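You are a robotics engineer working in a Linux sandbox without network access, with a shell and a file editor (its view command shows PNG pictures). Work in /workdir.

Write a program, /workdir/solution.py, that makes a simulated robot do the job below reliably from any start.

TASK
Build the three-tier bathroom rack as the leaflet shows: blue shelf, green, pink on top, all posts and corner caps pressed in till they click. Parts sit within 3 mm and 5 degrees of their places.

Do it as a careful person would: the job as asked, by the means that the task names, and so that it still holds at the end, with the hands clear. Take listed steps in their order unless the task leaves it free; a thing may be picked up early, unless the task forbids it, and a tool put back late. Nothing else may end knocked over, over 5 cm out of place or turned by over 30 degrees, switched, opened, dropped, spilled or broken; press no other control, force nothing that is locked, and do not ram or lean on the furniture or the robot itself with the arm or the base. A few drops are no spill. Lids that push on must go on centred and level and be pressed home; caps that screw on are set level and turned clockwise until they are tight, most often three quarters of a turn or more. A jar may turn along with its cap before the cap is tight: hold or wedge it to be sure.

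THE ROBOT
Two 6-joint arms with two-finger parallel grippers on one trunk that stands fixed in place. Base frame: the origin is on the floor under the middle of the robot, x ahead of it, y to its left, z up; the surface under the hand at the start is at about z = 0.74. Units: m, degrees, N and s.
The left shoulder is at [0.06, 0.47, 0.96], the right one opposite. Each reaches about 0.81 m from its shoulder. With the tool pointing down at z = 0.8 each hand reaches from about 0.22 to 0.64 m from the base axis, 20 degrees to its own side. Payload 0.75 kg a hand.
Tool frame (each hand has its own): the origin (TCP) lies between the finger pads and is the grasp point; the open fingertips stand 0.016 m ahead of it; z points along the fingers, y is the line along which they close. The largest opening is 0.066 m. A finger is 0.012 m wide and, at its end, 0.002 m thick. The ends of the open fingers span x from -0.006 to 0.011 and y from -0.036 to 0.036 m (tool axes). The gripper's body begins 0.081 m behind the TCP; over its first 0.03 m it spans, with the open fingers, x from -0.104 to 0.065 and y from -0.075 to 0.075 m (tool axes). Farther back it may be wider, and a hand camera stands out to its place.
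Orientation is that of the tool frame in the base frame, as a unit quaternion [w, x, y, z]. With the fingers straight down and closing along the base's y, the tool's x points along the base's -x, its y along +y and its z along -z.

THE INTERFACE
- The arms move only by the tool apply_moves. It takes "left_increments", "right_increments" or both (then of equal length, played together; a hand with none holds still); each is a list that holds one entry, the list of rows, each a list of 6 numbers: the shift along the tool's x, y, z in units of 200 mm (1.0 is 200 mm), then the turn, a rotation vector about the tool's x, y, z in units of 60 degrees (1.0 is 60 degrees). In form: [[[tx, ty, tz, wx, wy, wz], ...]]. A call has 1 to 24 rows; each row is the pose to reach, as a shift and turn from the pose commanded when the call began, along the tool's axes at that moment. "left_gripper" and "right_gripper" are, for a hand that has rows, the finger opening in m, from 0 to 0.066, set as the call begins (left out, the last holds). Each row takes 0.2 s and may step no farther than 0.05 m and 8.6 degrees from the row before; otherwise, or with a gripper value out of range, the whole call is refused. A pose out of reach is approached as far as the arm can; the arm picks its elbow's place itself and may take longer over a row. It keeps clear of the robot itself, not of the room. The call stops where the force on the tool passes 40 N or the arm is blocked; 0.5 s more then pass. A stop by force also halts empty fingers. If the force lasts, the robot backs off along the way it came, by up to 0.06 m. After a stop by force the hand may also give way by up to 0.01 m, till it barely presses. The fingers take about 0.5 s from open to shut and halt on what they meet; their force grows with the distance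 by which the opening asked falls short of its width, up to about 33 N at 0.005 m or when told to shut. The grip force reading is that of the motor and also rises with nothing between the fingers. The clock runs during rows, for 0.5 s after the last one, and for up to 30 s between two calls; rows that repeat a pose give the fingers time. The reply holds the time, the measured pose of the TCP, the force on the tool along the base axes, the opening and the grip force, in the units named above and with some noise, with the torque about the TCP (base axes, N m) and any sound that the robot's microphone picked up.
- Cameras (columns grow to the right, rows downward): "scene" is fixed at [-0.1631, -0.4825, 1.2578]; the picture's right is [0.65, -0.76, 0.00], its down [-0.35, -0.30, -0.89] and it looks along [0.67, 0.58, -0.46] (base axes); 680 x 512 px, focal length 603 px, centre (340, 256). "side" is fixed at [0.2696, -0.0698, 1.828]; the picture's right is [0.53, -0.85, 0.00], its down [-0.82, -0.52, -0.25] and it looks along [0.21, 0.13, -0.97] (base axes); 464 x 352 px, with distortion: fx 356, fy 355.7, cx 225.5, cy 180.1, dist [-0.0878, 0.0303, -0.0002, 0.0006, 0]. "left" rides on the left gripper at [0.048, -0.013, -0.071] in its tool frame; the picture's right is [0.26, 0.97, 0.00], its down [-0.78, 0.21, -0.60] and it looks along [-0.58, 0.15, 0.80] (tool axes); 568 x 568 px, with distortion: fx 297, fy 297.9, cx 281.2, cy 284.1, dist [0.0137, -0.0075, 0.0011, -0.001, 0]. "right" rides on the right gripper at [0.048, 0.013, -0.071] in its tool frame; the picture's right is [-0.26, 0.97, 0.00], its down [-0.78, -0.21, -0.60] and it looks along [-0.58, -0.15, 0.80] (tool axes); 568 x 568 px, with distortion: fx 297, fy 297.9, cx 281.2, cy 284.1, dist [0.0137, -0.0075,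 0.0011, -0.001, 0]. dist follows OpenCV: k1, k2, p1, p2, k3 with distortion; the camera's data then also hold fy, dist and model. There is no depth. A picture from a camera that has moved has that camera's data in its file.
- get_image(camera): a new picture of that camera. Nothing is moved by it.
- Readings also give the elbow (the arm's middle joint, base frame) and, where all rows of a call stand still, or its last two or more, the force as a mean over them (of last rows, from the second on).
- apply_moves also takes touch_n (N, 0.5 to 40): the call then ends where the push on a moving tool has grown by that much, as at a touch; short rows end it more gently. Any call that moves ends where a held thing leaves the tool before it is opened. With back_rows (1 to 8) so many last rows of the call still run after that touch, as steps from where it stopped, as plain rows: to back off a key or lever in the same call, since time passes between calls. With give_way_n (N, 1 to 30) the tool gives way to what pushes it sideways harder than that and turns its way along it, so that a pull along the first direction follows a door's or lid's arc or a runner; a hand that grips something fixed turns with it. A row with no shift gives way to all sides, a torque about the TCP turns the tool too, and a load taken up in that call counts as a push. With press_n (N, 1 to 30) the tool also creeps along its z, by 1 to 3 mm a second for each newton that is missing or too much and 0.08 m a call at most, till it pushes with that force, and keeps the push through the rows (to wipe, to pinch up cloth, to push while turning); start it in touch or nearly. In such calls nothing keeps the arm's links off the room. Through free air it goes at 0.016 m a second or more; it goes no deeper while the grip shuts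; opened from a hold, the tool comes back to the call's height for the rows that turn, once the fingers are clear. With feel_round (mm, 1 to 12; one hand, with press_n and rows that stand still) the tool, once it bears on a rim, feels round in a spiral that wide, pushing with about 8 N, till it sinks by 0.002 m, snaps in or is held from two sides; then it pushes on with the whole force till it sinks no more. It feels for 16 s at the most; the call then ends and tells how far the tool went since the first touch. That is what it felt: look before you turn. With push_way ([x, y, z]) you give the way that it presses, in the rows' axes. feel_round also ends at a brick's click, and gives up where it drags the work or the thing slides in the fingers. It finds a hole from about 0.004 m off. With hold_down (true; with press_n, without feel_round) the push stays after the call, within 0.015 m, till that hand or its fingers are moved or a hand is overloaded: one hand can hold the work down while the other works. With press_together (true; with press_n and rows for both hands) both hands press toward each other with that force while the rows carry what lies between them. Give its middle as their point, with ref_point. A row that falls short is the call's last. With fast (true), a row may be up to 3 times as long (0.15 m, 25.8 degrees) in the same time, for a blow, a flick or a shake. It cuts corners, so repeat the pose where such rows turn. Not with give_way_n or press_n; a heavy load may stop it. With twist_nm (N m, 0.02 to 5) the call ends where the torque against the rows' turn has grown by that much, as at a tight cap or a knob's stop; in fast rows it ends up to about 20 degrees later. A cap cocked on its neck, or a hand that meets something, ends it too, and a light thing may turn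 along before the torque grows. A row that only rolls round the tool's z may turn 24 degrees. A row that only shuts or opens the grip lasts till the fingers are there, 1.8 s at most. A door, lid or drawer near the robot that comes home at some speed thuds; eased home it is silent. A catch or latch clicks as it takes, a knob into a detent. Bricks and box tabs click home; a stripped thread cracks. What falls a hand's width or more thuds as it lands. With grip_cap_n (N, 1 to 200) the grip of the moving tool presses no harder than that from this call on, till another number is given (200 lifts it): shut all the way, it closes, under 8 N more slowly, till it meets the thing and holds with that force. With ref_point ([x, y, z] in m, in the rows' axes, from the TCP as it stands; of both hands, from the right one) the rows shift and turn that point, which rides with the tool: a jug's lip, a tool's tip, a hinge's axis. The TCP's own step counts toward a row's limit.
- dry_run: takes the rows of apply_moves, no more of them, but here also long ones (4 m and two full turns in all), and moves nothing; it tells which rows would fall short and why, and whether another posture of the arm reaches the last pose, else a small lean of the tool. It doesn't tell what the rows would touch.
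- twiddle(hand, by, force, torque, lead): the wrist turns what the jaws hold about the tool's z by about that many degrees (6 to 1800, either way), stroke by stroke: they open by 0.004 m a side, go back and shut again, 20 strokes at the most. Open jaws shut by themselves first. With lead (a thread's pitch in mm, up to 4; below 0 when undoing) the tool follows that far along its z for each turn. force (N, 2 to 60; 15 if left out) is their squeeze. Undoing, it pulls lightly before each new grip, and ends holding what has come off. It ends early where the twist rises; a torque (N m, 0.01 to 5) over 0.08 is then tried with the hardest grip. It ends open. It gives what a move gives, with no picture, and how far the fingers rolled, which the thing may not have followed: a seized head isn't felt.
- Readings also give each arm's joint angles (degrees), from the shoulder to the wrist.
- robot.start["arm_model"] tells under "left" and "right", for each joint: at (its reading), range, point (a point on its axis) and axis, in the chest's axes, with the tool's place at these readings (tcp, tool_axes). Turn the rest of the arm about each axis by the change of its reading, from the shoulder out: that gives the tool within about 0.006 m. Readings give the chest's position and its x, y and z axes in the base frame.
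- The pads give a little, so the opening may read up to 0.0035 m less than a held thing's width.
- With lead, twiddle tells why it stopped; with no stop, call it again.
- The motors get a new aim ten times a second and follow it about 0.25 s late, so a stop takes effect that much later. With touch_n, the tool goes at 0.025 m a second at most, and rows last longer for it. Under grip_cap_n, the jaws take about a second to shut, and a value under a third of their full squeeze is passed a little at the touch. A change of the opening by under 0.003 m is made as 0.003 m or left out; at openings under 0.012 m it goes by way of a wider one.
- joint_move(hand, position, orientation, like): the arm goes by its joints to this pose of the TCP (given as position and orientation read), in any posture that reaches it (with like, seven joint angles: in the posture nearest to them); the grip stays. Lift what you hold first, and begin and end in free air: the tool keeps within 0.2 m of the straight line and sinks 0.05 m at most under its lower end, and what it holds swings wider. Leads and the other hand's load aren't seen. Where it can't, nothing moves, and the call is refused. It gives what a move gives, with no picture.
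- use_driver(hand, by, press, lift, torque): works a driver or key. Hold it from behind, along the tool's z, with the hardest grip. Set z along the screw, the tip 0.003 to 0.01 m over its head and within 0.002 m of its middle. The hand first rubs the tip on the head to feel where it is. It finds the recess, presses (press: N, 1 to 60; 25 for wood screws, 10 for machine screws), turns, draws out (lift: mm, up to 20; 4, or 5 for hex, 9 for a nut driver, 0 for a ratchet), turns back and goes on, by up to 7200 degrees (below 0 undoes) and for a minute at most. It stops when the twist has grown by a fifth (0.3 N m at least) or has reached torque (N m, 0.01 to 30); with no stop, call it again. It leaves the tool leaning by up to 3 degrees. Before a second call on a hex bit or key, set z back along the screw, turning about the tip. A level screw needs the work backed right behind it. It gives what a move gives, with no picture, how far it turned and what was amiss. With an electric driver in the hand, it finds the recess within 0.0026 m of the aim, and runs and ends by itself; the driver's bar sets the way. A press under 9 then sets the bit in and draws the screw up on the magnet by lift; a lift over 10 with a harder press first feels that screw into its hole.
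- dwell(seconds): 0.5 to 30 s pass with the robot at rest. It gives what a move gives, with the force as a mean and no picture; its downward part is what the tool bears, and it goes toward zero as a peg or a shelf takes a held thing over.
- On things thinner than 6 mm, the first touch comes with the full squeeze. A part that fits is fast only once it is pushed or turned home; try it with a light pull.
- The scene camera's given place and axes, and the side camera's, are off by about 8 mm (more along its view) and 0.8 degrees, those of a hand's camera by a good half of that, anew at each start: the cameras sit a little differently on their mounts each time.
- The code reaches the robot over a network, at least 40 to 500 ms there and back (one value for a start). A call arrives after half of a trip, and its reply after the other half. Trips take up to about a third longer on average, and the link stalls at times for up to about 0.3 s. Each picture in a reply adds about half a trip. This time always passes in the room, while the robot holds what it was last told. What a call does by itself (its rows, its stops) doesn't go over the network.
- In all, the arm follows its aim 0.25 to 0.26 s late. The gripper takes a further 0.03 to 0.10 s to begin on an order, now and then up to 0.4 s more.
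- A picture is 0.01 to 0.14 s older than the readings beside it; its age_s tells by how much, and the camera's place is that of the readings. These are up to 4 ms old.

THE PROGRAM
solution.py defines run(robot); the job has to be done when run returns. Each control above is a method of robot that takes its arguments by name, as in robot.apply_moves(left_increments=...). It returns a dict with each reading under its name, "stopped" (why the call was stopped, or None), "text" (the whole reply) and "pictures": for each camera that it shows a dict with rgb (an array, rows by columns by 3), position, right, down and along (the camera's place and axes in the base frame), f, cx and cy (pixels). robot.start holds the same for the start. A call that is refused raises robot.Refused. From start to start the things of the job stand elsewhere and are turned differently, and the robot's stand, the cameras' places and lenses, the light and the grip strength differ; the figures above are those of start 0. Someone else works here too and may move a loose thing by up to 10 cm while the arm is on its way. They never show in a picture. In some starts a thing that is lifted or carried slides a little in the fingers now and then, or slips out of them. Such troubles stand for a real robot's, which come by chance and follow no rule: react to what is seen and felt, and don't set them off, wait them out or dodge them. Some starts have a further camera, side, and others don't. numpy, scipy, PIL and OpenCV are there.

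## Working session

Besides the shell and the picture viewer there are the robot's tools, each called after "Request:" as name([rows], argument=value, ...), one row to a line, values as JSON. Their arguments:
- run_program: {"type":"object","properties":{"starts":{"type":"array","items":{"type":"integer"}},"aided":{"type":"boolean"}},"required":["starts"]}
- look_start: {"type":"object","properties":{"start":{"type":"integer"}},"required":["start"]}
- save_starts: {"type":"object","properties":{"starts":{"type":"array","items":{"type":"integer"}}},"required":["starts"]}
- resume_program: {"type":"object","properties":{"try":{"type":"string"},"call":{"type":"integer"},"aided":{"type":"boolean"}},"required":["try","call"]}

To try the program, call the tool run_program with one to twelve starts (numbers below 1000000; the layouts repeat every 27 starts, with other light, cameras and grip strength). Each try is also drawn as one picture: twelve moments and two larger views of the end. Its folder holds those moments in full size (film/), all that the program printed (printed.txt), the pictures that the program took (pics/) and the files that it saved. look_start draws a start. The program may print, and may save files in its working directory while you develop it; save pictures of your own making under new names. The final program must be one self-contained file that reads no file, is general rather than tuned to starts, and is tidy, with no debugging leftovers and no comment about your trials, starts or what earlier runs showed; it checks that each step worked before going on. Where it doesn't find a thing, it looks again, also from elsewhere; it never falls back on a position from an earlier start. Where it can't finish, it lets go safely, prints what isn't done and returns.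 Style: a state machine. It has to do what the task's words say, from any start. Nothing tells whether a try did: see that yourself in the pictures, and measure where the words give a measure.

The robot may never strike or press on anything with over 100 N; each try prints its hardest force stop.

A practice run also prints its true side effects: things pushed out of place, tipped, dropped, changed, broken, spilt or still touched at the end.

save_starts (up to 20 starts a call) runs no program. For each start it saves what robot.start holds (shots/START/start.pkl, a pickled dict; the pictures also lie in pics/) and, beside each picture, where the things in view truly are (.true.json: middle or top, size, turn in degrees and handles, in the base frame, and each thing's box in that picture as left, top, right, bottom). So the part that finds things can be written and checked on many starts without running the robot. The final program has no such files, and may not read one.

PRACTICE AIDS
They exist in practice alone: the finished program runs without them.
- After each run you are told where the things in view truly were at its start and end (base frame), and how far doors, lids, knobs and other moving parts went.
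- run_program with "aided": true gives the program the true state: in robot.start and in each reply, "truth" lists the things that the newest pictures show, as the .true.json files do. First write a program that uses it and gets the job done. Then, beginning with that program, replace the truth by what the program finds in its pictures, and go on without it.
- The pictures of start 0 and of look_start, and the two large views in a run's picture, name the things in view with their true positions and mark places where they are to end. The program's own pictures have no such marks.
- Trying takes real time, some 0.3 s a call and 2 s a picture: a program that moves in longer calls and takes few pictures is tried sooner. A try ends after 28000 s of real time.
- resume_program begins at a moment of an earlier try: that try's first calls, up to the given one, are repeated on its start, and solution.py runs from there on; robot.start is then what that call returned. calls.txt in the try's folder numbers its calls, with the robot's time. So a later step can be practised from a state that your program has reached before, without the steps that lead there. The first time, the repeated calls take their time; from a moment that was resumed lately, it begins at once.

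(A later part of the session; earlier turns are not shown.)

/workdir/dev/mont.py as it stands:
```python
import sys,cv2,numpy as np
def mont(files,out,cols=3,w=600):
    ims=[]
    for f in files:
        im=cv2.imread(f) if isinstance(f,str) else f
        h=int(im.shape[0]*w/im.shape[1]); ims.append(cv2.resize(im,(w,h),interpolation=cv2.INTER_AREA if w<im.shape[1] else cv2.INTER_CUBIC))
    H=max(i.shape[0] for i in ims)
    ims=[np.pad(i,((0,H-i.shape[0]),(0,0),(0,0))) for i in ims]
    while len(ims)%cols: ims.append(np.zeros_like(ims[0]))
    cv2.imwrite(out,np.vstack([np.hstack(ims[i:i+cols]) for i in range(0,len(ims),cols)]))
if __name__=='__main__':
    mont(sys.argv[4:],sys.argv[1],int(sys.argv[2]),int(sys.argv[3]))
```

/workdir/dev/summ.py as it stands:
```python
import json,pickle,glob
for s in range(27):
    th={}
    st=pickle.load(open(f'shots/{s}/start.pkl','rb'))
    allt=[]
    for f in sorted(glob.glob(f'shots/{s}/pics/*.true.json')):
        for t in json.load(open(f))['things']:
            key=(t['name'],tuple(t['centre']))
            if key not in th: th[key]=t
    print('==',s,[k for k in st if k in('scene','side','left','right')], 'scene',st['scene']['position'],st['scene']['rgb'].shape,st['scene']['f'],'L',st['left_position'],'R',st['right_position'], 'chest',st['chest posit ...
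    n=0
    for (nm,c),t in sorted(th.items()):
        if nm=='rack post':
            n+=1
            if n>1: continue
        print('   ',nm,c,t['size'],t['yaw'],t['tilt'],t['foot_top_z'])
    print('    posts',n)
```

View /workdir/v/a.png

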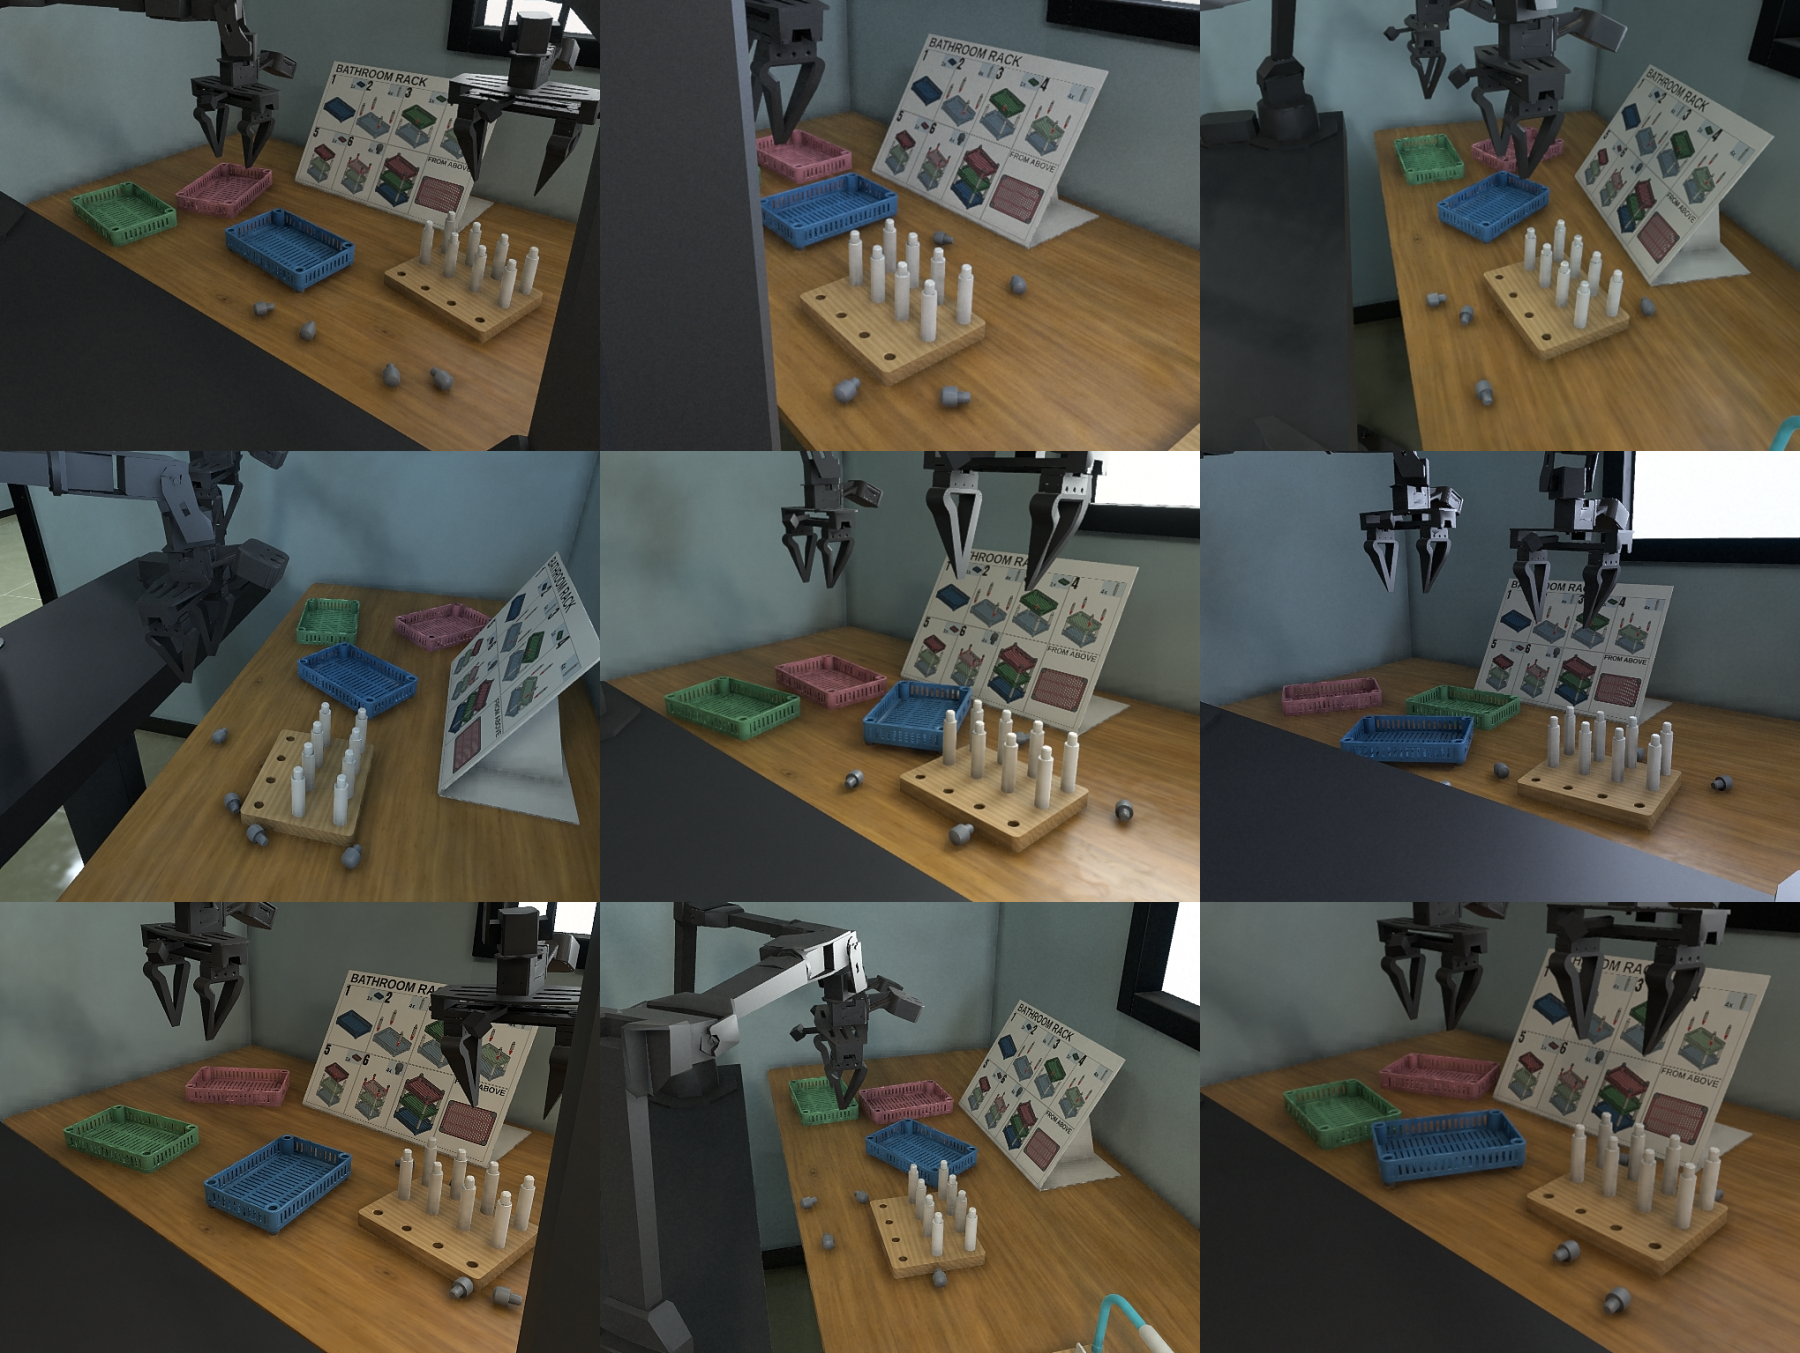

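```bash
cd /workdir; sed -i "s/st=pickle.load(open(f'shots\/{s}\/start.pkl','rb'))/st=pickle.load(open(f'shots\/{s}\/start.pkl','rb')); st.update(st['pictures'])/" dev/summ.py; python3 dev/summ.py | sed 's/\[0.21, 0.14, //; s/\[0.022, 0.022, 0.032\]//; s/\[0.74, 0.7[0-9]*\]//'
```

```text
== 0 ['scene', 'right', 'left', 'side'] scene [-0.1631 -0.4825  1.2578] (512, 680, 3) 603.3 L [0.3456, 0.0768, 0.9808] R [0.4137, -0.2999, 1.0244] chest [-0.0, 0.0, 0.96] (568, 568, 3) 297.0
    blue shelf (0.467, 0.086, 0.761) 0.042] 83.0 0 
    corner cap (0.314, 0.001, 0.751)  -29.0 90 
    corner cap (0.318, -0.228, 0.751)  35.0 90 
    corner cap (0.318, -0.087, 0.751)  20.0 90 
    corner cap (0.355, -0.281, 0.751)  67.0 90 
    green shelf (0.36, 0.454, 0.757) 0.034] 83.0 0 
    pink shelf (0.581, 0.376, 0.757) 0.034] 18.0 0 
    post stand (0.562, -0.209, 0.751) [0.2, 0.16, 0.022] -102.0 0 
    rack post (0.546, -0.285, 0.795) [0.018, 0.018, 0.094] 78.0 0 [0.748, 0.842]
    posts 8
== 1 ['scene', 'right', 'left', 'side'] scene [ 0.0433 -0.5818  1.2222] (512, 680, 3) 697.3 L [0.3283, 0.1328, 1.0562] R [0.269, -0.1094, 1.0666] chest [-0.0, 0.0002, 0.9599] (568, 568, 3) 297.0
    blue shelf (0.537, 0.255, 0.761) 0.042] 1.0 0 
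    corner cap (0.316, -0.138, 0.751)  16.0 90 
    corner cap (0.402, -0.22, 0.751)  -43.0 90 
    corner cap (0.628, -0.105, 0.751)  55.0 90 
    corner cap (0.635, 0.062, 0.751)  -60.0 90 
    green shelf (0.41, 0.531, 0.757) 0.034] -60.0 0 
    pink shelf (0.637, 0.533, 0.757) 0.034] -87.0 0 
    post stand (0.438, -0.055, 0.751) [0.2, 0.16, 0.022] -91.0 0 
    rack post (0.437, -0.133, 0.795) [0.018, 0.018, 0.094] 89.0 0 [0.748, 0.842]
    posts 8
== 2 ['scene', 'right', 'left', 'side'] scene [ 0.2457 -0.7421  1.2836] (512, 680, 3) 561.5 L [0.345, 0.0805, 1.0424] R [0.384, -0.2816, 1.0682] chest [-0.0001, 0.0002, 0.96] (568, 568, 3) 297.0
    blue shelf (0.473, 0.133, 0.761) 0.042] 34.0 0 
    corner cap (0.306, -0.124, 0.751)  2.0 90 
    corner cap (0.337, -0.326, 0.751)  -87.0 90 
    corner cap (0.345, -0.175, 0.751)  -114.0 90 
    corner cap (0.629, -0.228, 0.751)  75.0 90 
    green shelf (0.371, 0.416, 0.757) 0.034] -87.0 0 
    pink shelf (0.609, 0.41, 0.757) 0.034] -155.0 0 
    post stand (0.488, -0.173, 0.751) [0.2, 0.16, 0.022] -79.0 0 
    rack post (0.474, -0.097, 0.795) [0.018, 0.018, 0.094] 101.0 0 [0.748, 0.842]
    posts 8
== 3 ['scene', 'right', 'left', 'side'] scene [ 0.6375 -0.6269  1.2692] (512, 680, 3) 554.5 L [0.2706, 0.1035, 1.0774] R [0.3763, -0.1819, 0.994] chest [0.0, -0.0001, 0.96] (568, 568, 3) 297.0
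    blue shelf (0.496, 0.214, 0.761) 0.042] 146.0 0 
    corner cap (0.308, -0.023, 0.751)  82.0 90 
    corner cap (0.393, -0.167, 0.751)  -49.0 90 
    corner cap (0.449, -0.211, 0.751)  -32.0 90 
    corner cap (0.577, -0.206, 0.751)  72.0 90 
    green shelf (0.378, 0.482, 0.757) 0.034] 98.0 0 
    pink shelf (0.658, 0.533, 0.757) 0.034] 44.0 0 
    post stand (0.491, -0.088, 0.751) [0.2, 0.16, 0.022] -89.0 0 
    rack post (0.489, -0.01, 0.795) [0.018, 0.018, 0.094] 91.0 0 [0.748, 0.842]
    posts 8
== 4 ['scene', 'right', 'left', 'side'] scene [-0.141  -0.3779  1.1568] (512, 680, 3) 669.9 L [0.4265, 0.3495, 1.0067] R [0.2774, -0.0864, 1.0809] chest [0.0001, 0.0, 0.96] (568, 568, 3) 297.0
    blue shelf (0.563, 0.258, 0.761) 0.042] 27.0 0 
    corner cap (0.341, 0.182, 0.751)  -161.0 90 
    corner cap (0.345, -0.007, 0.751)  -92.0 90 [0.738, 0.763]
    corner cap (0.525, -0.123, 0.751)  -154.0 90 
    corner cap (0.62, 0.092, 0.751)  -26.0 90 
    green shelf (0.364, 0.536, 0.757) 0.034] 100.0 0 
    pink shelf (0.576, 0.52, 0.757) 0.034] 84.0 0 
    post stand (0.452, 0.028, 0.751) [0.2, 0.16, 0.022] -93.0 0 
    rack post (0.448, -0.05, 0.795) [0.018, 0.018, 0.094] 87.0 0 [0.748, 0.842]
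    posts 8
== 5 ['scene', 'right', 'left', 'side'] scene [-0.2516 -0.4464  1.1204] (512, 680, 3) 624.9 L [0.3226, 0.146, 1.049] R [0.3368, -0.1086, 1.0183] chest [-0.0, -0.0, 0.96] (568, 568, 3) 297.0
    blue shelf (0.392, 0.234, 0.761) 0.042] 122.0 0 
    corner cap (0.289, 0.068, 0.751)  176.0 90 
    corner cap (0.396, 0.04, 0.751)  60.0 90 
    corner cap (0.545, -0.258, 0.751)  152.0 90 
    corner cap (0.583, -0.112, 0.751)  -3.0 90 
    green shelf (0.605, 0.294, 0.757) 0.034] 97.0 0 
    pink shelf (0.494, 0.596, 0.757) 0.034] -34.0 0 
    post stand (0.443, -0.112, 0.751) [0.2, 0.16, 0.022] -85.0 0 
    rack post (0.436, -0.034, 0.795) [0.018, 0.018, 0.094] 95.0 0 [0.748, 0.842]
    posts 8
== 6 ['scene', 'right', 'left', 'side'] scene [-0.111  -0.4952  1.2249] (512, 680, 3) 653.2 L [0.2869, 0.0465, 1.0513] R [0.4011, -0.2885, 1.0183] chest [0.0002, 0.0, 0.96] (568, 568, 3) 297.0
    blue shelf (0.446, 0.072, 0.761) 0.042] -173.0 0 
    corner cap (0.425, -0.257, 0.751)  176.0 90 
    corner cap (0.45, -0.305, 0.751)  -160.0 90 [0.738, 0.763]
    corner cap (0.633, -0.131, 0.751)  -156.0 90 
    corner cap (0.64, -0.031, 0.751)  118.0 90 
    green shelf (0.374, 0.39, 0.757) 0.034] -77.0 0 
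    pink shelf (0.681, 0.442, 0.757) 0.034] 126.0 0 
    post stand (0.528, -0.177, 0.751) [0.2, 0.16, 0.022] -95.0 0 
    rack post (0.522, -0.255, 0.795) [0.018, 0.018, 0.094] 85.0 0 [0.748, 0.842]
    posts 8
== 7 ['scene', 'right', 'left', 'side'] scene [ 0.1893 -0.9427  1.4253] (512, 680, 3) 703.4 L [0.376, 0.183, 1.0057] R [0.3183, -0.155, 1.0701] chest [0.0, -0.0001, 0.9599] (568, 568, 3) 297.0
    blue shelf (0.531, 0.172, 0.761) 0.042] 120.0 0 
    corner cap (0.274, 0.056, 0.751)  19.0 90 
    corner cap (0.29, -0.07, 0.751)  91.0 90 
    corner cap (0.375, 0.049, 0.751)  115.0 90 
    corner cap (0.449, -0.211, 0.751)  81.0 90 
    green shelf (0.369, 0.502, 0.757) 0.034] -87.0 0 
    pink shelf (0.57, 0.435, 0.757) 0.034] -175.0 0 
    post stand (0.461, -0.087, 0.751) [0.2, 0.16, 0.022] -91.0 0 
    rack post (0.459, -0.165, 0.795) [0.018, 0.018, 0.094] 89.0 0 [0.748, 0.842]
    posts 8
== 8 ['scene', 'right', 'left', 'side'] scene [-0.1179 -0.4495  1.1528] (512, 680, 3) 685.8 L [0.3345, 0.1162, 0.9948] R [0.32, -0.1525, 1.0237] chest [0.0002, 0.0001, 0.9601] (568, 568, 3) 297.0
    blue shelf (0.417, 0.197, 0.761) 0.042] 151.0 0 
    corner cap (0.312, -0.185, 0.751)  -176.0 90 
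    corner cap (0.342, -0.097, 0.751)  174.0 90 
    corner cap (0.577, -0.153, 0.751)  -17.0 90 
    corner cap (0.581, -0.015, 0.751)  -71.0 90 
    green shelf (0.383, 0.44, 0.757) 0.034] -101.0 0 
    pink shelf (0.632, 0.466, 0.757) 0.034] 115.0 0 
    post stand (0.468, -0.09, 0.751) [0.2, 0.16, 0.022] -90.0 0 
    rack post (0.468, -0.168, 0.795) [0.018, 0.018, 0.094] 90.0 0 [0.748, 0.842]
    posts 8
== 9 ['scene', 'right', 'left', 'side'] scene [-0.1784 -0.3634  1.2369] (512, 680, 3) 628.4 L [0.3223, 0.1471, 1.0223] R [0.3613, -0.2119, 1.0201] chest [-0.0, 0.0001, 0.9599] (568, 568, 3) 297.0
    blue shelf (0.468, 0.154, 0.761) 0.042] -176.0 0 
    corner cap (0.298, -0.041, 0.751)  108.0 90 
    corner cap (0.307, -0.19, 0.751)  7.0 90 
    corner cap (0.585, -0.038, 0.751)  164.0 90 
    corner cap (0.623, -0.212, 0.751)  -116.0 90 
    green shelf (0.395, 0.453, 0.757) 0.034] -86.0 0 
    pink shelf (0.634, 0.467, 0.757) 0.034] -53.0 0 
    post stand (0.459, -0.082, 0.751) [0.2, 0.16, 0.022] -88.0 0 
    rack post (0.456, -0.004, 0.795) [0.018, 0.018, 0.094] 92.0 0 [0.748, 0.842]
    posts 8
== 10 ['scene', 'right', 'left', 'side'] scene [-0.1545 -0.4216  1.2455] (512, 680, 3) 646.9 L [0.3415, 0.093, 1.0424] R [0.3695, -0.1955, 1.0204] chest [0.0001, 0.0, 0.9599] (568, 568, 3) 297.0
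    blue shelf (0.439, 0.185, 0.761) 0.042] 25.0 0 
    corner cap (0.289, -0.03, 0.751)  111.0 90 
    corner cap (0.35, -0.123, 0.751)  44.0 90 
    corner cap (0.572, -0.08, 0.751)  78.0 90 
    corner cap (0.596, -0.008, 0.751)  6.0 90 
    green shelf (0.338, 0.526, 0.757) 0.034] -88.0 0 
    pink shelf (0.64, 0.445, 0.757) 0.034] -5.0 0 
    post stand (0.446, -0.136, 0.751) [0.2, 0.16, 0.022] -91.0 0 
    rack post (0.445, -0.214, 0.795) [0.018, 0.018, 0.094] 89.0 0 [0.748, 0.842]
    posts 8
== 11 ['scene', 'right', 'left', 'side'] scene [-0.1197 -0.9156  1.276 ] (512, 680, 3) 703.4 L [0.3345, 0.117, 1.0395] R [0.389, -0.1529, 0.9813] chest [-0.0, -0.0001, 0.9598] (568, 568, 3) 297.0
    blue shelf (0.523, 0.193, 0.761) 0.042] -152.0 0 
    corner cap (0.313, 0.308, 0.751)  -99.0 90 
    corner cap (0.433, -0.241, 0.751)  -169.0 90 
    corner cap (0.521, -0.236, 0.751)  -43.0 90 
    corner cap (0.579, 0.032, 0.751)  152.0 90 
    green shelf (0.386, 0.534, 0.757) 0.034] 178.0 0 
    pink shelf (0.661, 0.465, 0.757) 0.034] -111.0 0 
    post stand (0.37, -0.075, 0.751) [0.2, 0.16, 0.022] -103.0 0 
    rack post (0.353, -0.151, 0.795) [0.018, 0.018, 0.094] 77.0 0 [0.748, 0.842]
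    posts 8
== 12 ['scene', 'right', 'left', 'side'] scene [-0.2528 -0.2552  1.0761] (512, 680, 3) 703.4 L [0.4198, 0.3582, 1.0829] R [0.3525, -0.0314, 0.988] chest [-0.0001, -0.0001, 0.96] (568, 568, 3) 297.0
    blue shelf (0.42, 0.302, 0.761) 0.042] 74.0 0 
    corner cap (0.307, -0.051, 0.751)  104.0 90 
    corner cap (0.567, 0.269, 0.751)  127.0 90 
    corner cap (0.577, 0.361, 0.751)  -126.0 90 
    corner cap (0.62, -0.069, 0.751)  5.0 90 
    green shelf (0.361, 0.581, 0.757) 0.034] -84.0 0 
    pink shelf (0.596, 0.657, 0.757) 0.034] 20.0 0 
    post stand (0.443, -0.008, 0.751) [0.2, 0.16, 0.022] -93.0 0 
    rack post (0.439, -0.086, 0.795) [0.018, 0.018, 0.094] 87.0 0 [0.748, 0.842]
    posts 8
== 13 ['scene', 'right', 'left', 'side'] scene [ 0.3406 -0.621   1.2675] (512, 680, 3) 634.6 L [0.4487, 0.3171, 0.9944] R [0.2835, -0.0605, 1.0714] chest [-0.0001, -0.0, 0.9599] (568, 568, 3) 297.0
    blue shelf (0.481, 0.295, 0.761) 0.042] -168.0 0 
    corner cap (0.293, -0.008, 0.751)  60.0 90 
    corner cap (0.31, 0.091, 0.751)  -160.0 90 
    corner cap (0.453, 0.161, 0.751)  24.0 90 
    corner cap (0.548, 0.071, 0.751)  89.0 90 
    green shelf (0.359, 0.532, 0.757) 0.034] -91.0 0 
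    pink shelf (0.621, 0.52, 0.757) 0.034] -8.0 0 
    post stand (0.449, -0.113, 0.751) [0.2, 0.16, 0.022] -58.0 0 
    rack post (0.408, -0.047, 0.795) [0.018, 0.018, 0.094] 122.0 0 [0.748, 0.842]
    posts 8
== 14 ['scene', 'right', 'left', 'side'] scene [ 0.2218 -0.7526  1.1242] (512, 680, 3) 662.1 L [0.2826, 0.0652, 1.054] R [0.3532, -0.2239, 1.0174] chest [0.0001, 0.0001, 0.9601] (568, 568, 3) 297.0
    blue shelf (0.53, 0.143, 0.761) 0.042] 177.0 0 
    corner cap (0.319, -0.086, 0.751)  16.0 90 
    corner cap (0.43, -0.33, 0.751)  -21.0 90 
    corner cap (0.479, 0.015, 0.751)  23.0 90 
    corner cap (0.49, -0.193, 0.751)  -27.0 90 
    green shelf (0.392, 0.425, 0.757) 0.034] -77.0 0 
    pink shelf (0.65, 0.49, 0.757) 0.034] 94.0 0 
    post stand (0.58, -0.235, 0.751) [0.2, 0.16, 0.022] -111.0 0 
    rack post (0.552, -0.308, 0.795) [0.018, 0.018, 0.094] 69.0 0 [0.748, 0.842]
    posts 8
== 15 ['scene', 'right', 'left', 'side'] scene [-1.1000e-03 -7.2450e-01  1.2775e+00] (512, 680, 3) 703.4 L [0.3531, 0.0127, 0.9583] R [0.3746, -0.3931, 1.0746] chest [-0.0001, 0.0, 0.9599] (568, 568, 3) 297.0
    blue shelf (0.392, 0.065, 0.761) 0.042] -129.0 0 
    corner cap (0.273, -0.271, 0.751)  109.0 90 
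    corner cap (0.35, -0.173, 0.751)  100.0 90 
    corner cap (0.564, -0.167, 0.751)  -177.0 90 
    corner cap (0.572, 0.047, 0.751)  103.0 90 
    green shelf (0.353, 0.39, 0.757) 0.034] -77.0 0 
    pink shelf (0.576, 0.423, 0.757) 0.034] 87.0 0 
    post stand (0.426, -0.279, 0.751) [0.2, 0.16, 0.022] -103.0 0 
    rack post (0.409, -0.355, 0.795) [0.018, 0.018, 0.094] 77.0 0 [0.748, 0.842]
    posts 8
== 16 ['scene', 'right', 'left', 'side'] scene [-0.1113 -0.9867  1.219 ] (512, 680, 3) 703.4 L [0.2874, 0.0375, 1.0422] R [0.3765, -0.2737, 1.0133] chest [-0.0002, -0.0, 0.96] (568, 568, 3) 297.0
    blue shelf (0.404, 0.021, 0.761) 0.042] -179.0 0 
    corner cap (0.374, -0.103, 0.751)  -101.0 90 
    corner cap (0.521, -0.331, 0.751)  57.0 90 
    corner cap (0.57, -0.267, 0.751)  -101.0 90 
    corner cap (0.627, -0.185, 0.751)  -1.0 90 
    green shelf (0.398, 0.236, 0.757) 0.034] -81.0 0 
    pink shelf (0.718, 0.409, 0.757) 0.034] -174.0 0 
    post stand (0.468, -0.19, 0.751) [0.2, 0.16, 0.022] -90.0 0 
    rack post (0.468, -0.268, 0.795) [0.018, 0.018, 0.094] 90.0 0 [0.748, 0.842]
    posts 8
== 17 ['scene', 'right', 'left', 'side'] scene [ 0.0752 -0.7386  1.1435] (512, 680, 3) 619.1 L [0.2726, 0.1001, 1.0689] R [0.3215, -0.1485, 1.063] chest [0.0, 0.0001, 0.96] (568, 568, 3) 297.0
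    blue shelf (0.53, 0.142, 0.761) 0.042] 10.0 0 
    corner cap (0.354, -0.267, 0.751)  -40.0 90 
    corner cap (0.385, -0.344, 0.751)  -110.0 90 
    corner cap (0.448, -0.225, 0.751)  87.0 90 
    corner cap (0.595, -0.035, 0.751)  177.0 90 
    green shelf (0.396, 0.395, 0.757) 0.034] -68.0 0 
    pink shelf (0.659, 0.425, 0.757) 0.034] -90.0 0 
    post stand (0.441, -0.09, 0.751) [0.2, 0.16, 0.022] -113.0 0 
    rack post (0.41, -0.162, 0.795) [0.018, 0.018, 0.094] 67.0 0 [0.748, 0.842]
    posts 8
== 18 ['scene', 'right', 'left', 'side'] scene [ 0.6206 -0.9839  1.349 ] (512, 680, 3) 703.4 L [0.3313, 0.1264, 1.0437] R [0.3295, -0.1293, 1.0143] chest [-0.0002, 0.0, 0.96] (568, 568, 3) 297.0
    blue shelf (0.54, 0.24, 0.761) 0.042] 171.0 0 
    corner cap (0.365, 0.177, 0.751)  134.0 90 
    corner cap (0.444, -0.212, 0.751)  -101.0 90 
    corner cap (0.526, 0.106, 0.751)  33.0 90 
    corner cap (0.622, -0.02, 0.751)  89.0 90 
    green shelf (0.426, 0.578, 0.757) 0.034] -89.0 0 
    pink shelf (0.656, 0.535, 0.757) 0.034] -103.0 0 
    post stand (0.463, -0.055, 0.751) [0.2, 0.16, 0.022] -76.0 0 
    rack post (0.444, 0.021, 0.795) [0.018, 0.018, 0.094] 104.0 0 [0.748, 0.842]
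    posts 8
== 19 ['scene', 'right', 'left', 'side'] scene [ 0.227  -0.6806  1.2927] (512, 680, 3) 623.8 L [0.3357, 0.1133, 1.0211] R [0.3157, -0.1608, 1.0331] chest [-0.0, 0.0003, 0.96] (568, 568, 3) 297.0
    blue shelf (0.616, 0.126, 0.761) 0.042] -102.0 0 
    corner cap (0.369, -0.184, 0.751)  100.0 90 
    corner cap (0.393, 0.127, 0.751)  -59.0 90 
    corner cap (0.403, -0.04, 0.751)  -130.0 90 
    corner cap (0.517, -0.274, 0.751)  -69.0 90 
    green shelf (0.403, 0.392, 0.757) 0.034] -79.0 0 
    pink shelf (0.64, 0.371, 0.757) 0.034] -17.0 0 
    post stand (0.518, -0.14, 0.751) [0.2, 0.16, 0.022] -90.0 0 
    rack post (0.518, -0.218, 0.795) [0.018, 0.018, 0.094] 90.0 0 [0.748, 0.842]
    posts 8
== 20 ['scene', 'right', 'left', 'side'] scene [-0.5433 -0.4257  1.2591] (512, 680, 3) 703.4 L [0.3942, 0.1394, 0.9591] R [0.3279, -0.134, 1.0473] chest [-0.0001, 0.0001, 0.96] (568, 568, 3) 297.0
    blue shelf (0.472, 0.185, 0.761) 0.042] -88.0 0 
    corner cap (0.314, 0.047, 0.751)  -93.0 90 
    corner cap (0.344, -0.024, 0.751)  123.0 90 
    corner cap (0.355, 0.054, 0.751)  167.0 90 
    corner cap (0.576, 0.096, 0.751)  -156.0 90 
    green shelf (0.349, 0.453, 0.757) 0.034] 93.0 0 
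    pink shelf (0.592, 0.594, 0.757) 0.034] -19.0 0 
    post stand (0.477, -0.11, 0.751) [0.2, 0.16, 0.022] -82.0 0 
    rack post (0.467, -0.033, 0.795) [0.018, 0.018, 0.094] 98.0 0 [0.748, 0.842]
    posts 8
== 21 ['scene', 'right', 'left', 'side'] scene [-0.5453 -0.4299  1.353 ] (512, 680, 3) 703.4 L [0.3139, 0.1638, 1.0412] R [0.3248, -0.1408, 1.0016] chest [0.0001, 0.0001, 0.9599] (568, 568, 3) 297.0
    blue shelf (0.42, 0.157, 0.761) 0.042] 131.0 0 
    corner cap (0.347, -0.008, 0.751)  -64.0 90 
    corner cap (0.352, -0.111, 0.751)  -150.0 90 
    corner cap (0.577, 0.046, 0.751)  172.0 90 
    corner cap (0.64, -0.053, 0.751)  158.0 90 
    green shelf (0.362, 0.528, 0.757) 0.034] 92.0 0 
    pink shelf (0.531, 0.445, 0.757) 0.034] 88.0 0 
    post stand (0.498, -0.107, 0.751) [0.2, 0.16, 0.022] -81.0 0 
    rack post (0.486, -0.03, 0.795) [0.018, 0.018, 0.094] 99.0 0 [0.748, 0.842]
    posts 8
== 22 ['scene', 'right', 'left', 'side'] scene [ 0.2182 -0.7786  1.2957] (512, 680, 3) 578.7 L [0.2625, 0.1243, 1.0727] R [0.3315, -0.1251, 1.0492] chest [-0.0002, 0.0001, 0.9599] (568, 568, 3) 297.0
    blue shelf (0.57, 0.209, 0.761) 0.042] 1.0 0 
    corner cap (0.338, -0.008, 0.751)  -165.0 90 
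    corner cap (0.386, -0.324, 0.751)  135.0 90 
    corner cap (0.47, -0.367, 0.751)  64.0 90 
    corner cap (0.59, -0.231, 0.751)  131.0 90 
    green shelf (0.364, 0.43, 0.757) 0.034] -86.0 0 
    pink shelf (0.657, 0.411, 0.757) 0.034] -178.0 0 
    post stand (0.509, -0.056, 0.751) [0.2, 0.16, 0.022] -100.0 0 
    rack post (0.495, -0.133, 0.795) [0.018, 0.018, 0.094] 80.0 0 [0.748, 0.842]
    posts 8
== 23 ['scene', 'right', 'left', 'side'] scene [ 0.7356 -1.1253  1.2486] (512, 680, 3) 703.4 L [0.3281, 0.1337, 0.9896] R [0.3596, -0.2142, 1.0232] chest [0.0001, 0.0001, 0.9598] (568, 568, 3) 297.0
    blue shelf (0.56, 0.136, 0.761) 0.042] 78.0 0 
    corner cap (0.285, 0.026, 0.751)  -38.0 90 
    corner cap (0.413, -0.318, 0.751)  -67.0 90 
    corner cap (0.475, -0.349, 0.751)  -152.0 90 
    corner cap (0.637, -0.091, 0.751)  -108.0 90 
    green shelf (0.365, 0.441, 0.757) 0.034] -108.0 0 
    pink shelf (0.563, 0.418, 0.757) 0.034] -92.0 0 
    post stand (0.378, -0.162, 0.751) [0.2, 0.16, 0.022] -103.0 0 
    rack post (0.361, -0.238, 0.795) [0.018, 0.018, 0.094] 77.0 0 [0.748, 0.842]
    posts 8
== 24 ['scene', 'right', 'left', 'side'] scene [ 0.1892 -0.7054  1.262 ] (512, 680, 3) 572.8 L [0.3346, 0.1161, 0.9824] R [0.4029, -0.2655, 1.0237] chest [0.0001, -0.0, 0.96] (568, 568, 3) 297.0
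    blue shelf (0.474, 0.181, 0.761) 0.042] -174.0 0 
    corner cap (0.301, -0.013, 0.751)  -10.0 90 
    corner cap (0.439, -0.322, 0.751)  -59.0 90 
    corner cap (0.618, -0.191, 0.751)  175.0 90 
    corner cap (0.646, 0.033, 0.751)  38.0 90 
    green shelf (0.358, 0.394, 0.757) 0.034] -93.0 0 
    pink shelf (0.552, 0.52, 0.757) 0.034] -70.0 0 
    post stand (0.48, -0.157, 0.751) [0.2, 0.16, 0.022] -103.0 0 
    rack post (0.463, -0.233, 0.795) [0.018, 0.018, 0.094] 77.0 0 [0.748, 0.842]
    posts 8
== 25 ['scene', 'right', 'left', 'side'] scene [-0.2874 -0.4173  1.3043] (512, 680, 3) 627.9 L [0.3228, 0.1463, 1.0185] R [0.3618, -0.2104, 0.9859] chest [0.0, -0.0001, 0.96] (568, 568, 3) 297.0
    blue shelf (0.54, 0.182, 0.761) 0.042] 83.0 0 
    corner cap (0.292, 0.067, 0.751)  172.0 90 
    corner cap (0.342, 0.088, 0.751)  -99.0 90 
    corner cap (0.533, -0.361, 0.751)  173.0 90 
    corner cap (0.582, -0.034, 0.751)  124.0 90 
    green shelf (0.337, 0.352, 0.757) 0.034] -89.0 0 
    pink shelf (0.54, 0.478, 0.757) 0.034] -76.0 0 
    post stand (0.396, -0.179, 0.751) [0.2, 0.16, 0.022] -117.0 0 
    rack post (0.36, -0.248, 0.795) [0.018, 0.018, 0.094] 63.0 0 [0.748, 0.842]
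    posts 8
== 26 ['scene', 'right', 'left', 'side'] scene [ 0.0916 -0.7236  1.2159] (512, 680, 3) 673.8 L [0.2769, 0.0862, 1.074] R [0.393, -0.2806, 1.054] chest [-0.0001, 0.0002, 0.9601] (568, 568, 3) 297.0
    blue shelf (0.421, 0.115, 0.761) 0.042] -7.0 0 
    corner cap (0.317, -0.01, 0.751)  4.0 90 
    corner cap (0.33, -0.229, 0.751)  142.0 90 
    corner cap (0.562, -0.356, 0.751)  -117.0 90 
    corner cap (0.594, -0.072, 0.751)  2.0 90 
    green shelf (0.347, 0.35, 0.757) 0.034] -91.0 0 
    pink shelf (0.65, 0.398, 0.757) 0.034] 147.0 0 
    post stand (0.542, -0.205, 0.751) [0.2, 0.16, 0.022] -94.0 0 
    rack post (0.536, -0.283, 0.795) [0.018, 0.018, 0.094] 86.0 0 [0.748, 0.842]
    posts 8
```

```bash
cd /workdir; python3 dev/mont.py v/a.png 3 600 shots/{9,10,11,12,13,14,15,16,17}/pics/000_scene.png; python3 dev/mont.py v/b.png 4 464 shots/{0,1,2,3,4,5,6,7,8,9,10,11}/pics/000_side.png; python3 -c "
import cv2
im=cv2.imread('shots/1/pics/000_scene.png'); cv2.imwrite('v/c.png',cv2.resize(im[20:290,300:600],None,fx=5,fy=5,interpolation=cv2.INTER_CUBIC))"
```

```text
(no output)
```

View /workdir/v/b.png

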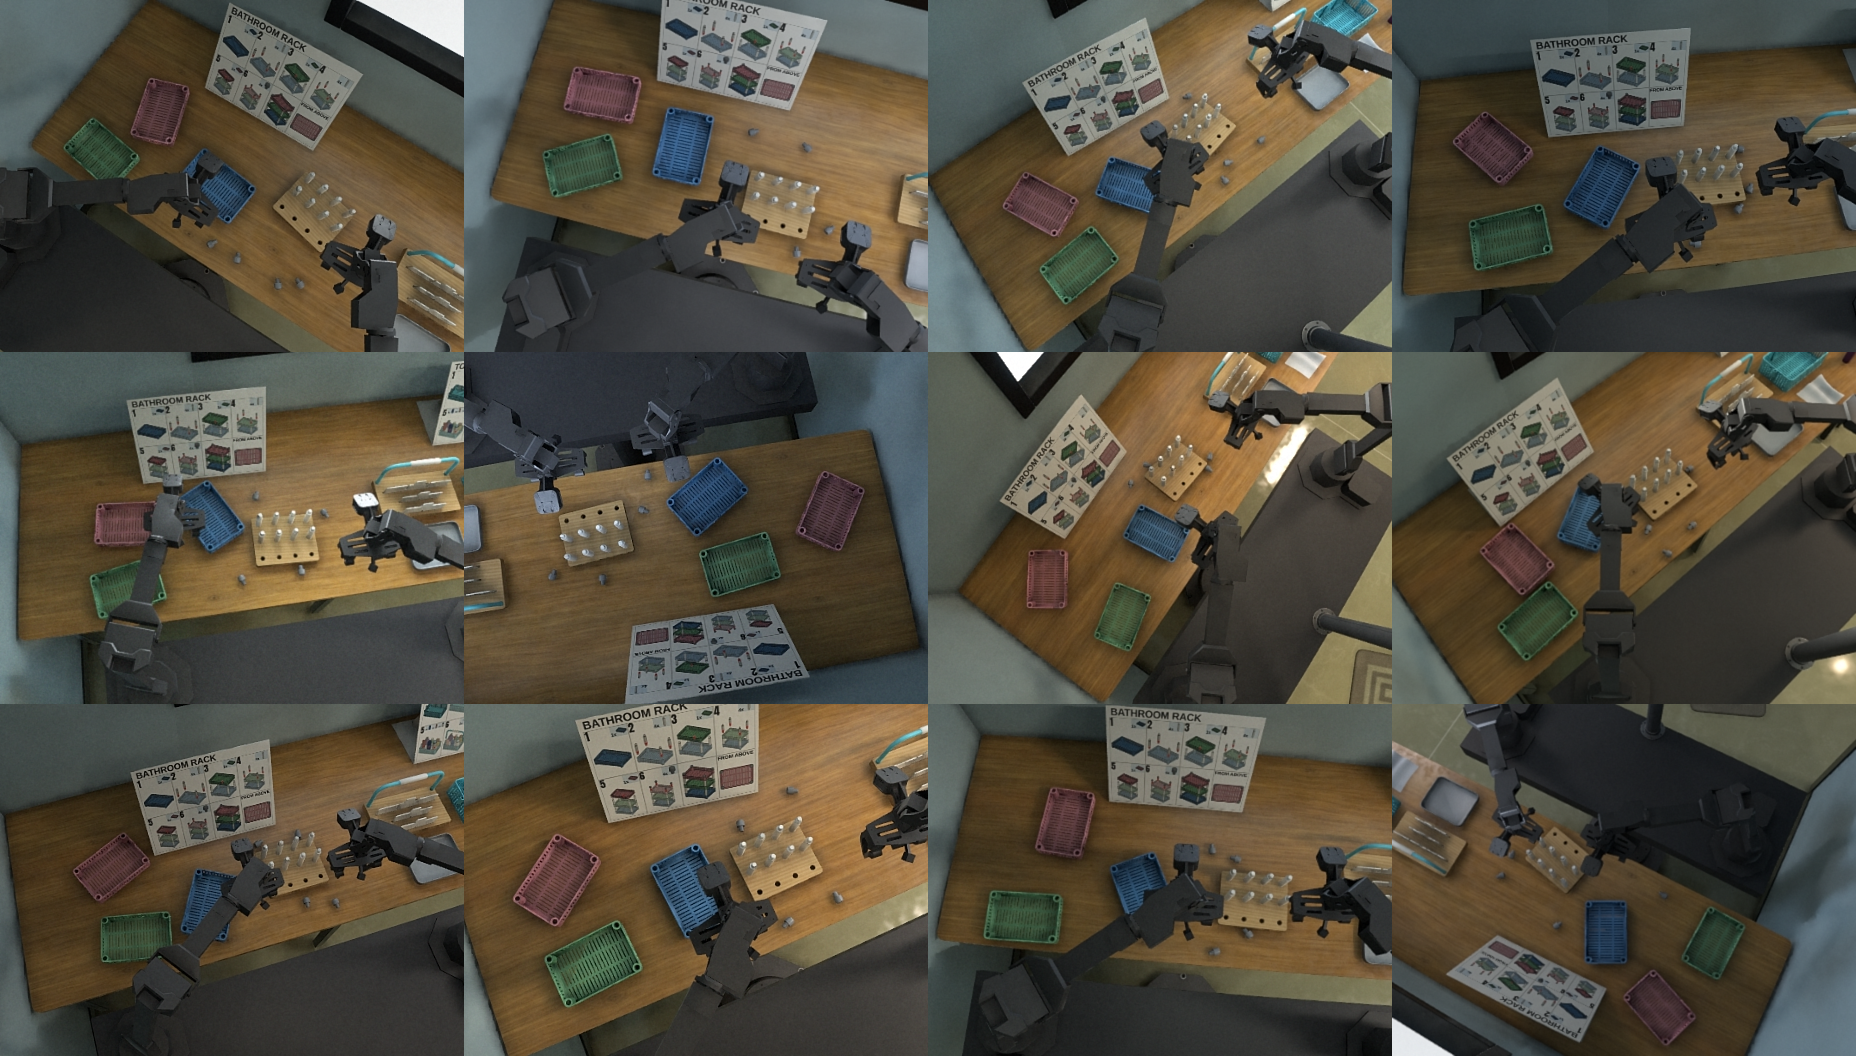

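View /workdir/v/c.png

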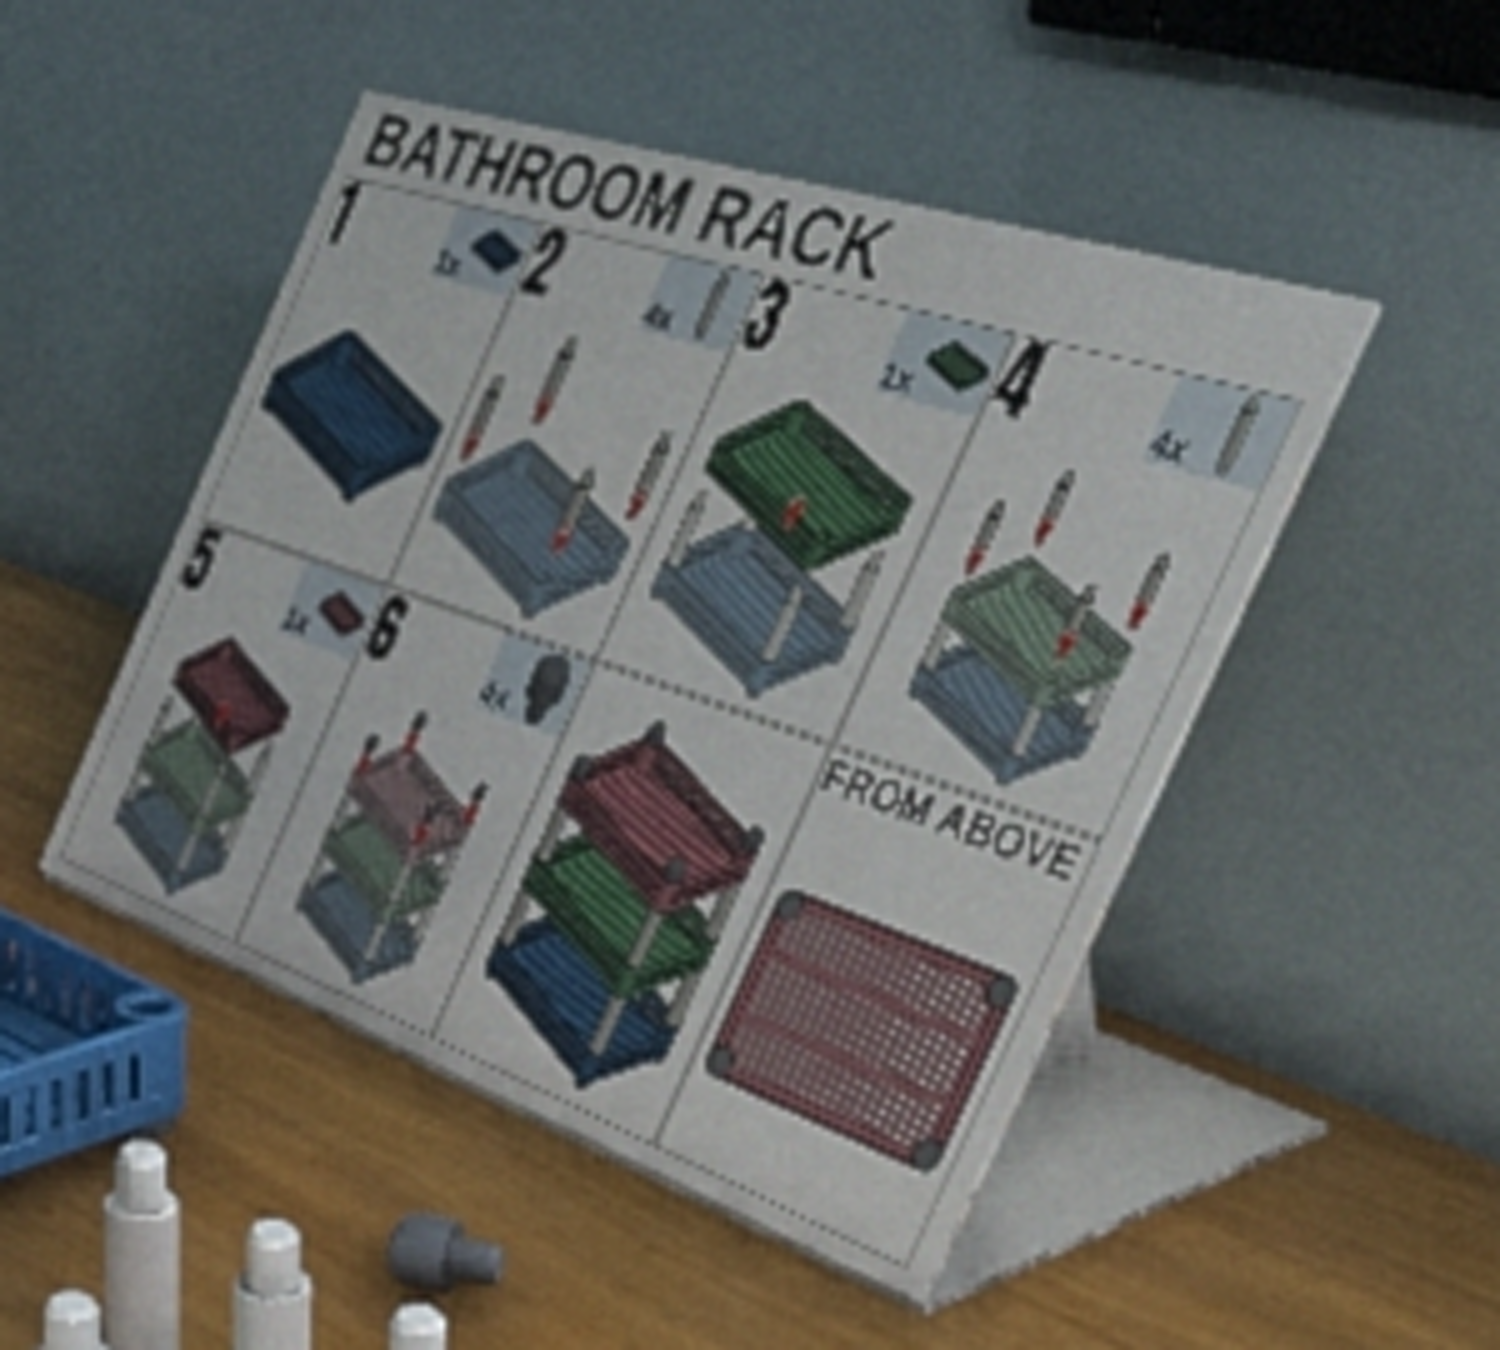

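Request:
look_start(start=1)

```text
time_s: 0.0
left_position: [0.3283, 0.1328, 1.0562]
left_orientation: [-0.004, 0.001, 1.0, 0.004]
left_contact_force: [0.2, 0.5, -0.1]
left_moment: [-0.02, -0.03, -0.02]
left_grip_width: 0.0661
left_grip_force: 0.1
left_joint angles: [51.5, 14.8, 0.0, 71.2, 0.1, 94.7, 51.3]
left_elbow: [0.1439, 0.3651, 1.235]
right_position: [0.269, -0.1094, 1.0666]
right_orientation: [-0.003, -0.001, 1.0, -0.005]
right_contact_force: [0.3, -0.3, 0.2]
right_moment: [0.0, 0.03, -0.01]
right_grip_width: 0.0661
right_grip_force: 0.0
right_joint angles: [59.9, 11.9, 0.0, 73.3, 0.0, 95.4, 59.8]
right_elbow: [0.1198, -0.366, 1.2409]
chest position: [-0.0, 0.0002, 0.9599]
chest axes: [[1.0, 0.0, 0.0], [0.0, 1.0, 0.0], [0.0, 0.0, 1.0]]
pictures: runs/003_start1/pics/000_scene.png, runs/003_start1/pics/000_right.png, runs/003_start1/pics/000_left.png, runs/003_start1/pics/000_side.png
```

```bash
cd /workdir; cat > dev/base0.py <<'E'
import numpy as np, time, pickle, os, cv2
from scipy.spatial.transform import Rotation as Rot
np.set_printoptions(precision=4,suppress=True,linewidth=200)
def q2R(q): return Rot.from_quat([q[1],q[2],q[3],q[0]]).as_matrix()
def R2q(R):
    q=Rot.from_matrix(R).as_quat(); return [float(q[3]),float(q[0]),float(q[1]),float(q[2])]
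def Rz(a): return Rot.from_euler('z',a,degrees=True).as_matrix()
def Ry(a): return Rot.from_euler('y',a,degrees=True).as_matrix()
def Rx(a): return Rot.from_euler('x',a,degrees=True).as_matrix()
DOWN=np.diag([-1.,1,-1])
def ori(az,tilt=0,roll=0): return Rz(az)@Ry(-tilt)@DOWN@Rz(roll)
LOG=[]
class Arm:
    def __init__(s,robot,h):
        s.r=robot;s.h=h;s.read(robot.start);s.cp=s.p.copy();s.cR=s.R.copy()
    def read(s,r):
        s.last=r;s.p=np.array(r[s.h+'_position']);s.R=q2R(r[s.h+'_orientation']);s.q=np.array(r[s.h+'_joint angles']);s.F=np.array(r[s.h+'_contact_force']);s.w=r[s.h+'_grip_width']
    def go(s,p,R=None,step=.04,hold=1,grip=None,**kw):
        p=np.array(p,float);R=s.cR if R is None else R
        while True:
            d=s.cR.T@(p-s.cp);w=Rot.from_matrix(s.cR.T@R).as_rotvec(degrees=True)
            n=max(1,int(np.ceil(max(np.linalg.norm(d)/step,np.linalg.norm(w)/8))))
            m=min(n,24-hold)
            rows=[list(map(float,np.r_[d/.2,w/60]*min(i+1,m)/n)) for i in range(m+hold)]
            a={s.h+'_increments':[rows]}
            if grip is not None:a[s.h+'_gripper']=grip
            t=time.time();r=s.r.apply_moves(**a,**kw)
            s.cp=s.cp+s.cR@d*m/n;s.cR=s.cR@Rot.from_rotvec(w*m/n,degrees=True).as_matrix()
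            s.read(r);r['cmd']=(s.h,s.cp.copy(),s.cR.copy());LOG.append(r)
            print(len(LOG)-1,s.h,'cmd',s.cp,'err',(s.p-s.cp)*1000,'rot',Rot.from_matrix(s.R@s.cR.T).as_rotvec(degrees=True).round(2),'F',s.F,'w',s.w,'q',s.q,r['stopped'],list(r['pictures']),'%.1fs'%(time.time()-t),r.get('sound',''))
            if m==n or r['stopped']:return r
def save(): pickle.dump(LOG,open('log.pkl','wb'))
E
cat dev/base0.py > solution.py; cat >> solution.py <<'E'
def run(robot):
    print(os.getcwd(), [a for a in dir(robot) if not a.startswith('_')])
    LOG.append(robot.start)
    L=Arm(robot,'left');R=Arm(robot,'right')
    r=L.go([.36,.086,.92],ori(0)); print(r['text']); print([k for k in r])
    r=robot.get_image(camera='left'); print(r['text']); LOG.append(r)
    L.go([.42,.086,.87],ori(0))
    L.go([.42,.086,.87],ori(0),grip=0.0)
    L.go([.42,.086,.87],ori(0),grip=0.018)
    L.go([.42,.086,.87],ori(-30),grip=0.066)
    L.go([.40,.15,.81],ori(-30))
    L.go([.40,.15,.90],ori(-30))
    for i in range(6): L.go(L.cp+[0.002,0,0])
    for i in range(6): L.go(L.cp+[-0.002,0,0])
    for i in range(6): L.go(L.cp+[0,0,0.002])
    for i in range(6): L.go(L.cp+[0,0,-0.002])
    R.go([.50,-.26,.92],ori(20))
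    R.go([.50,-.28,.87],ori(20,45))
    R.go([.36,-.28,.87],ori(20,0))
    R.go([.355,-.281,.79],ori(-23,0))
    R.go([.355,-.281,.89],ori(-23,0))
    save()
E
```

```text
(no output)
```

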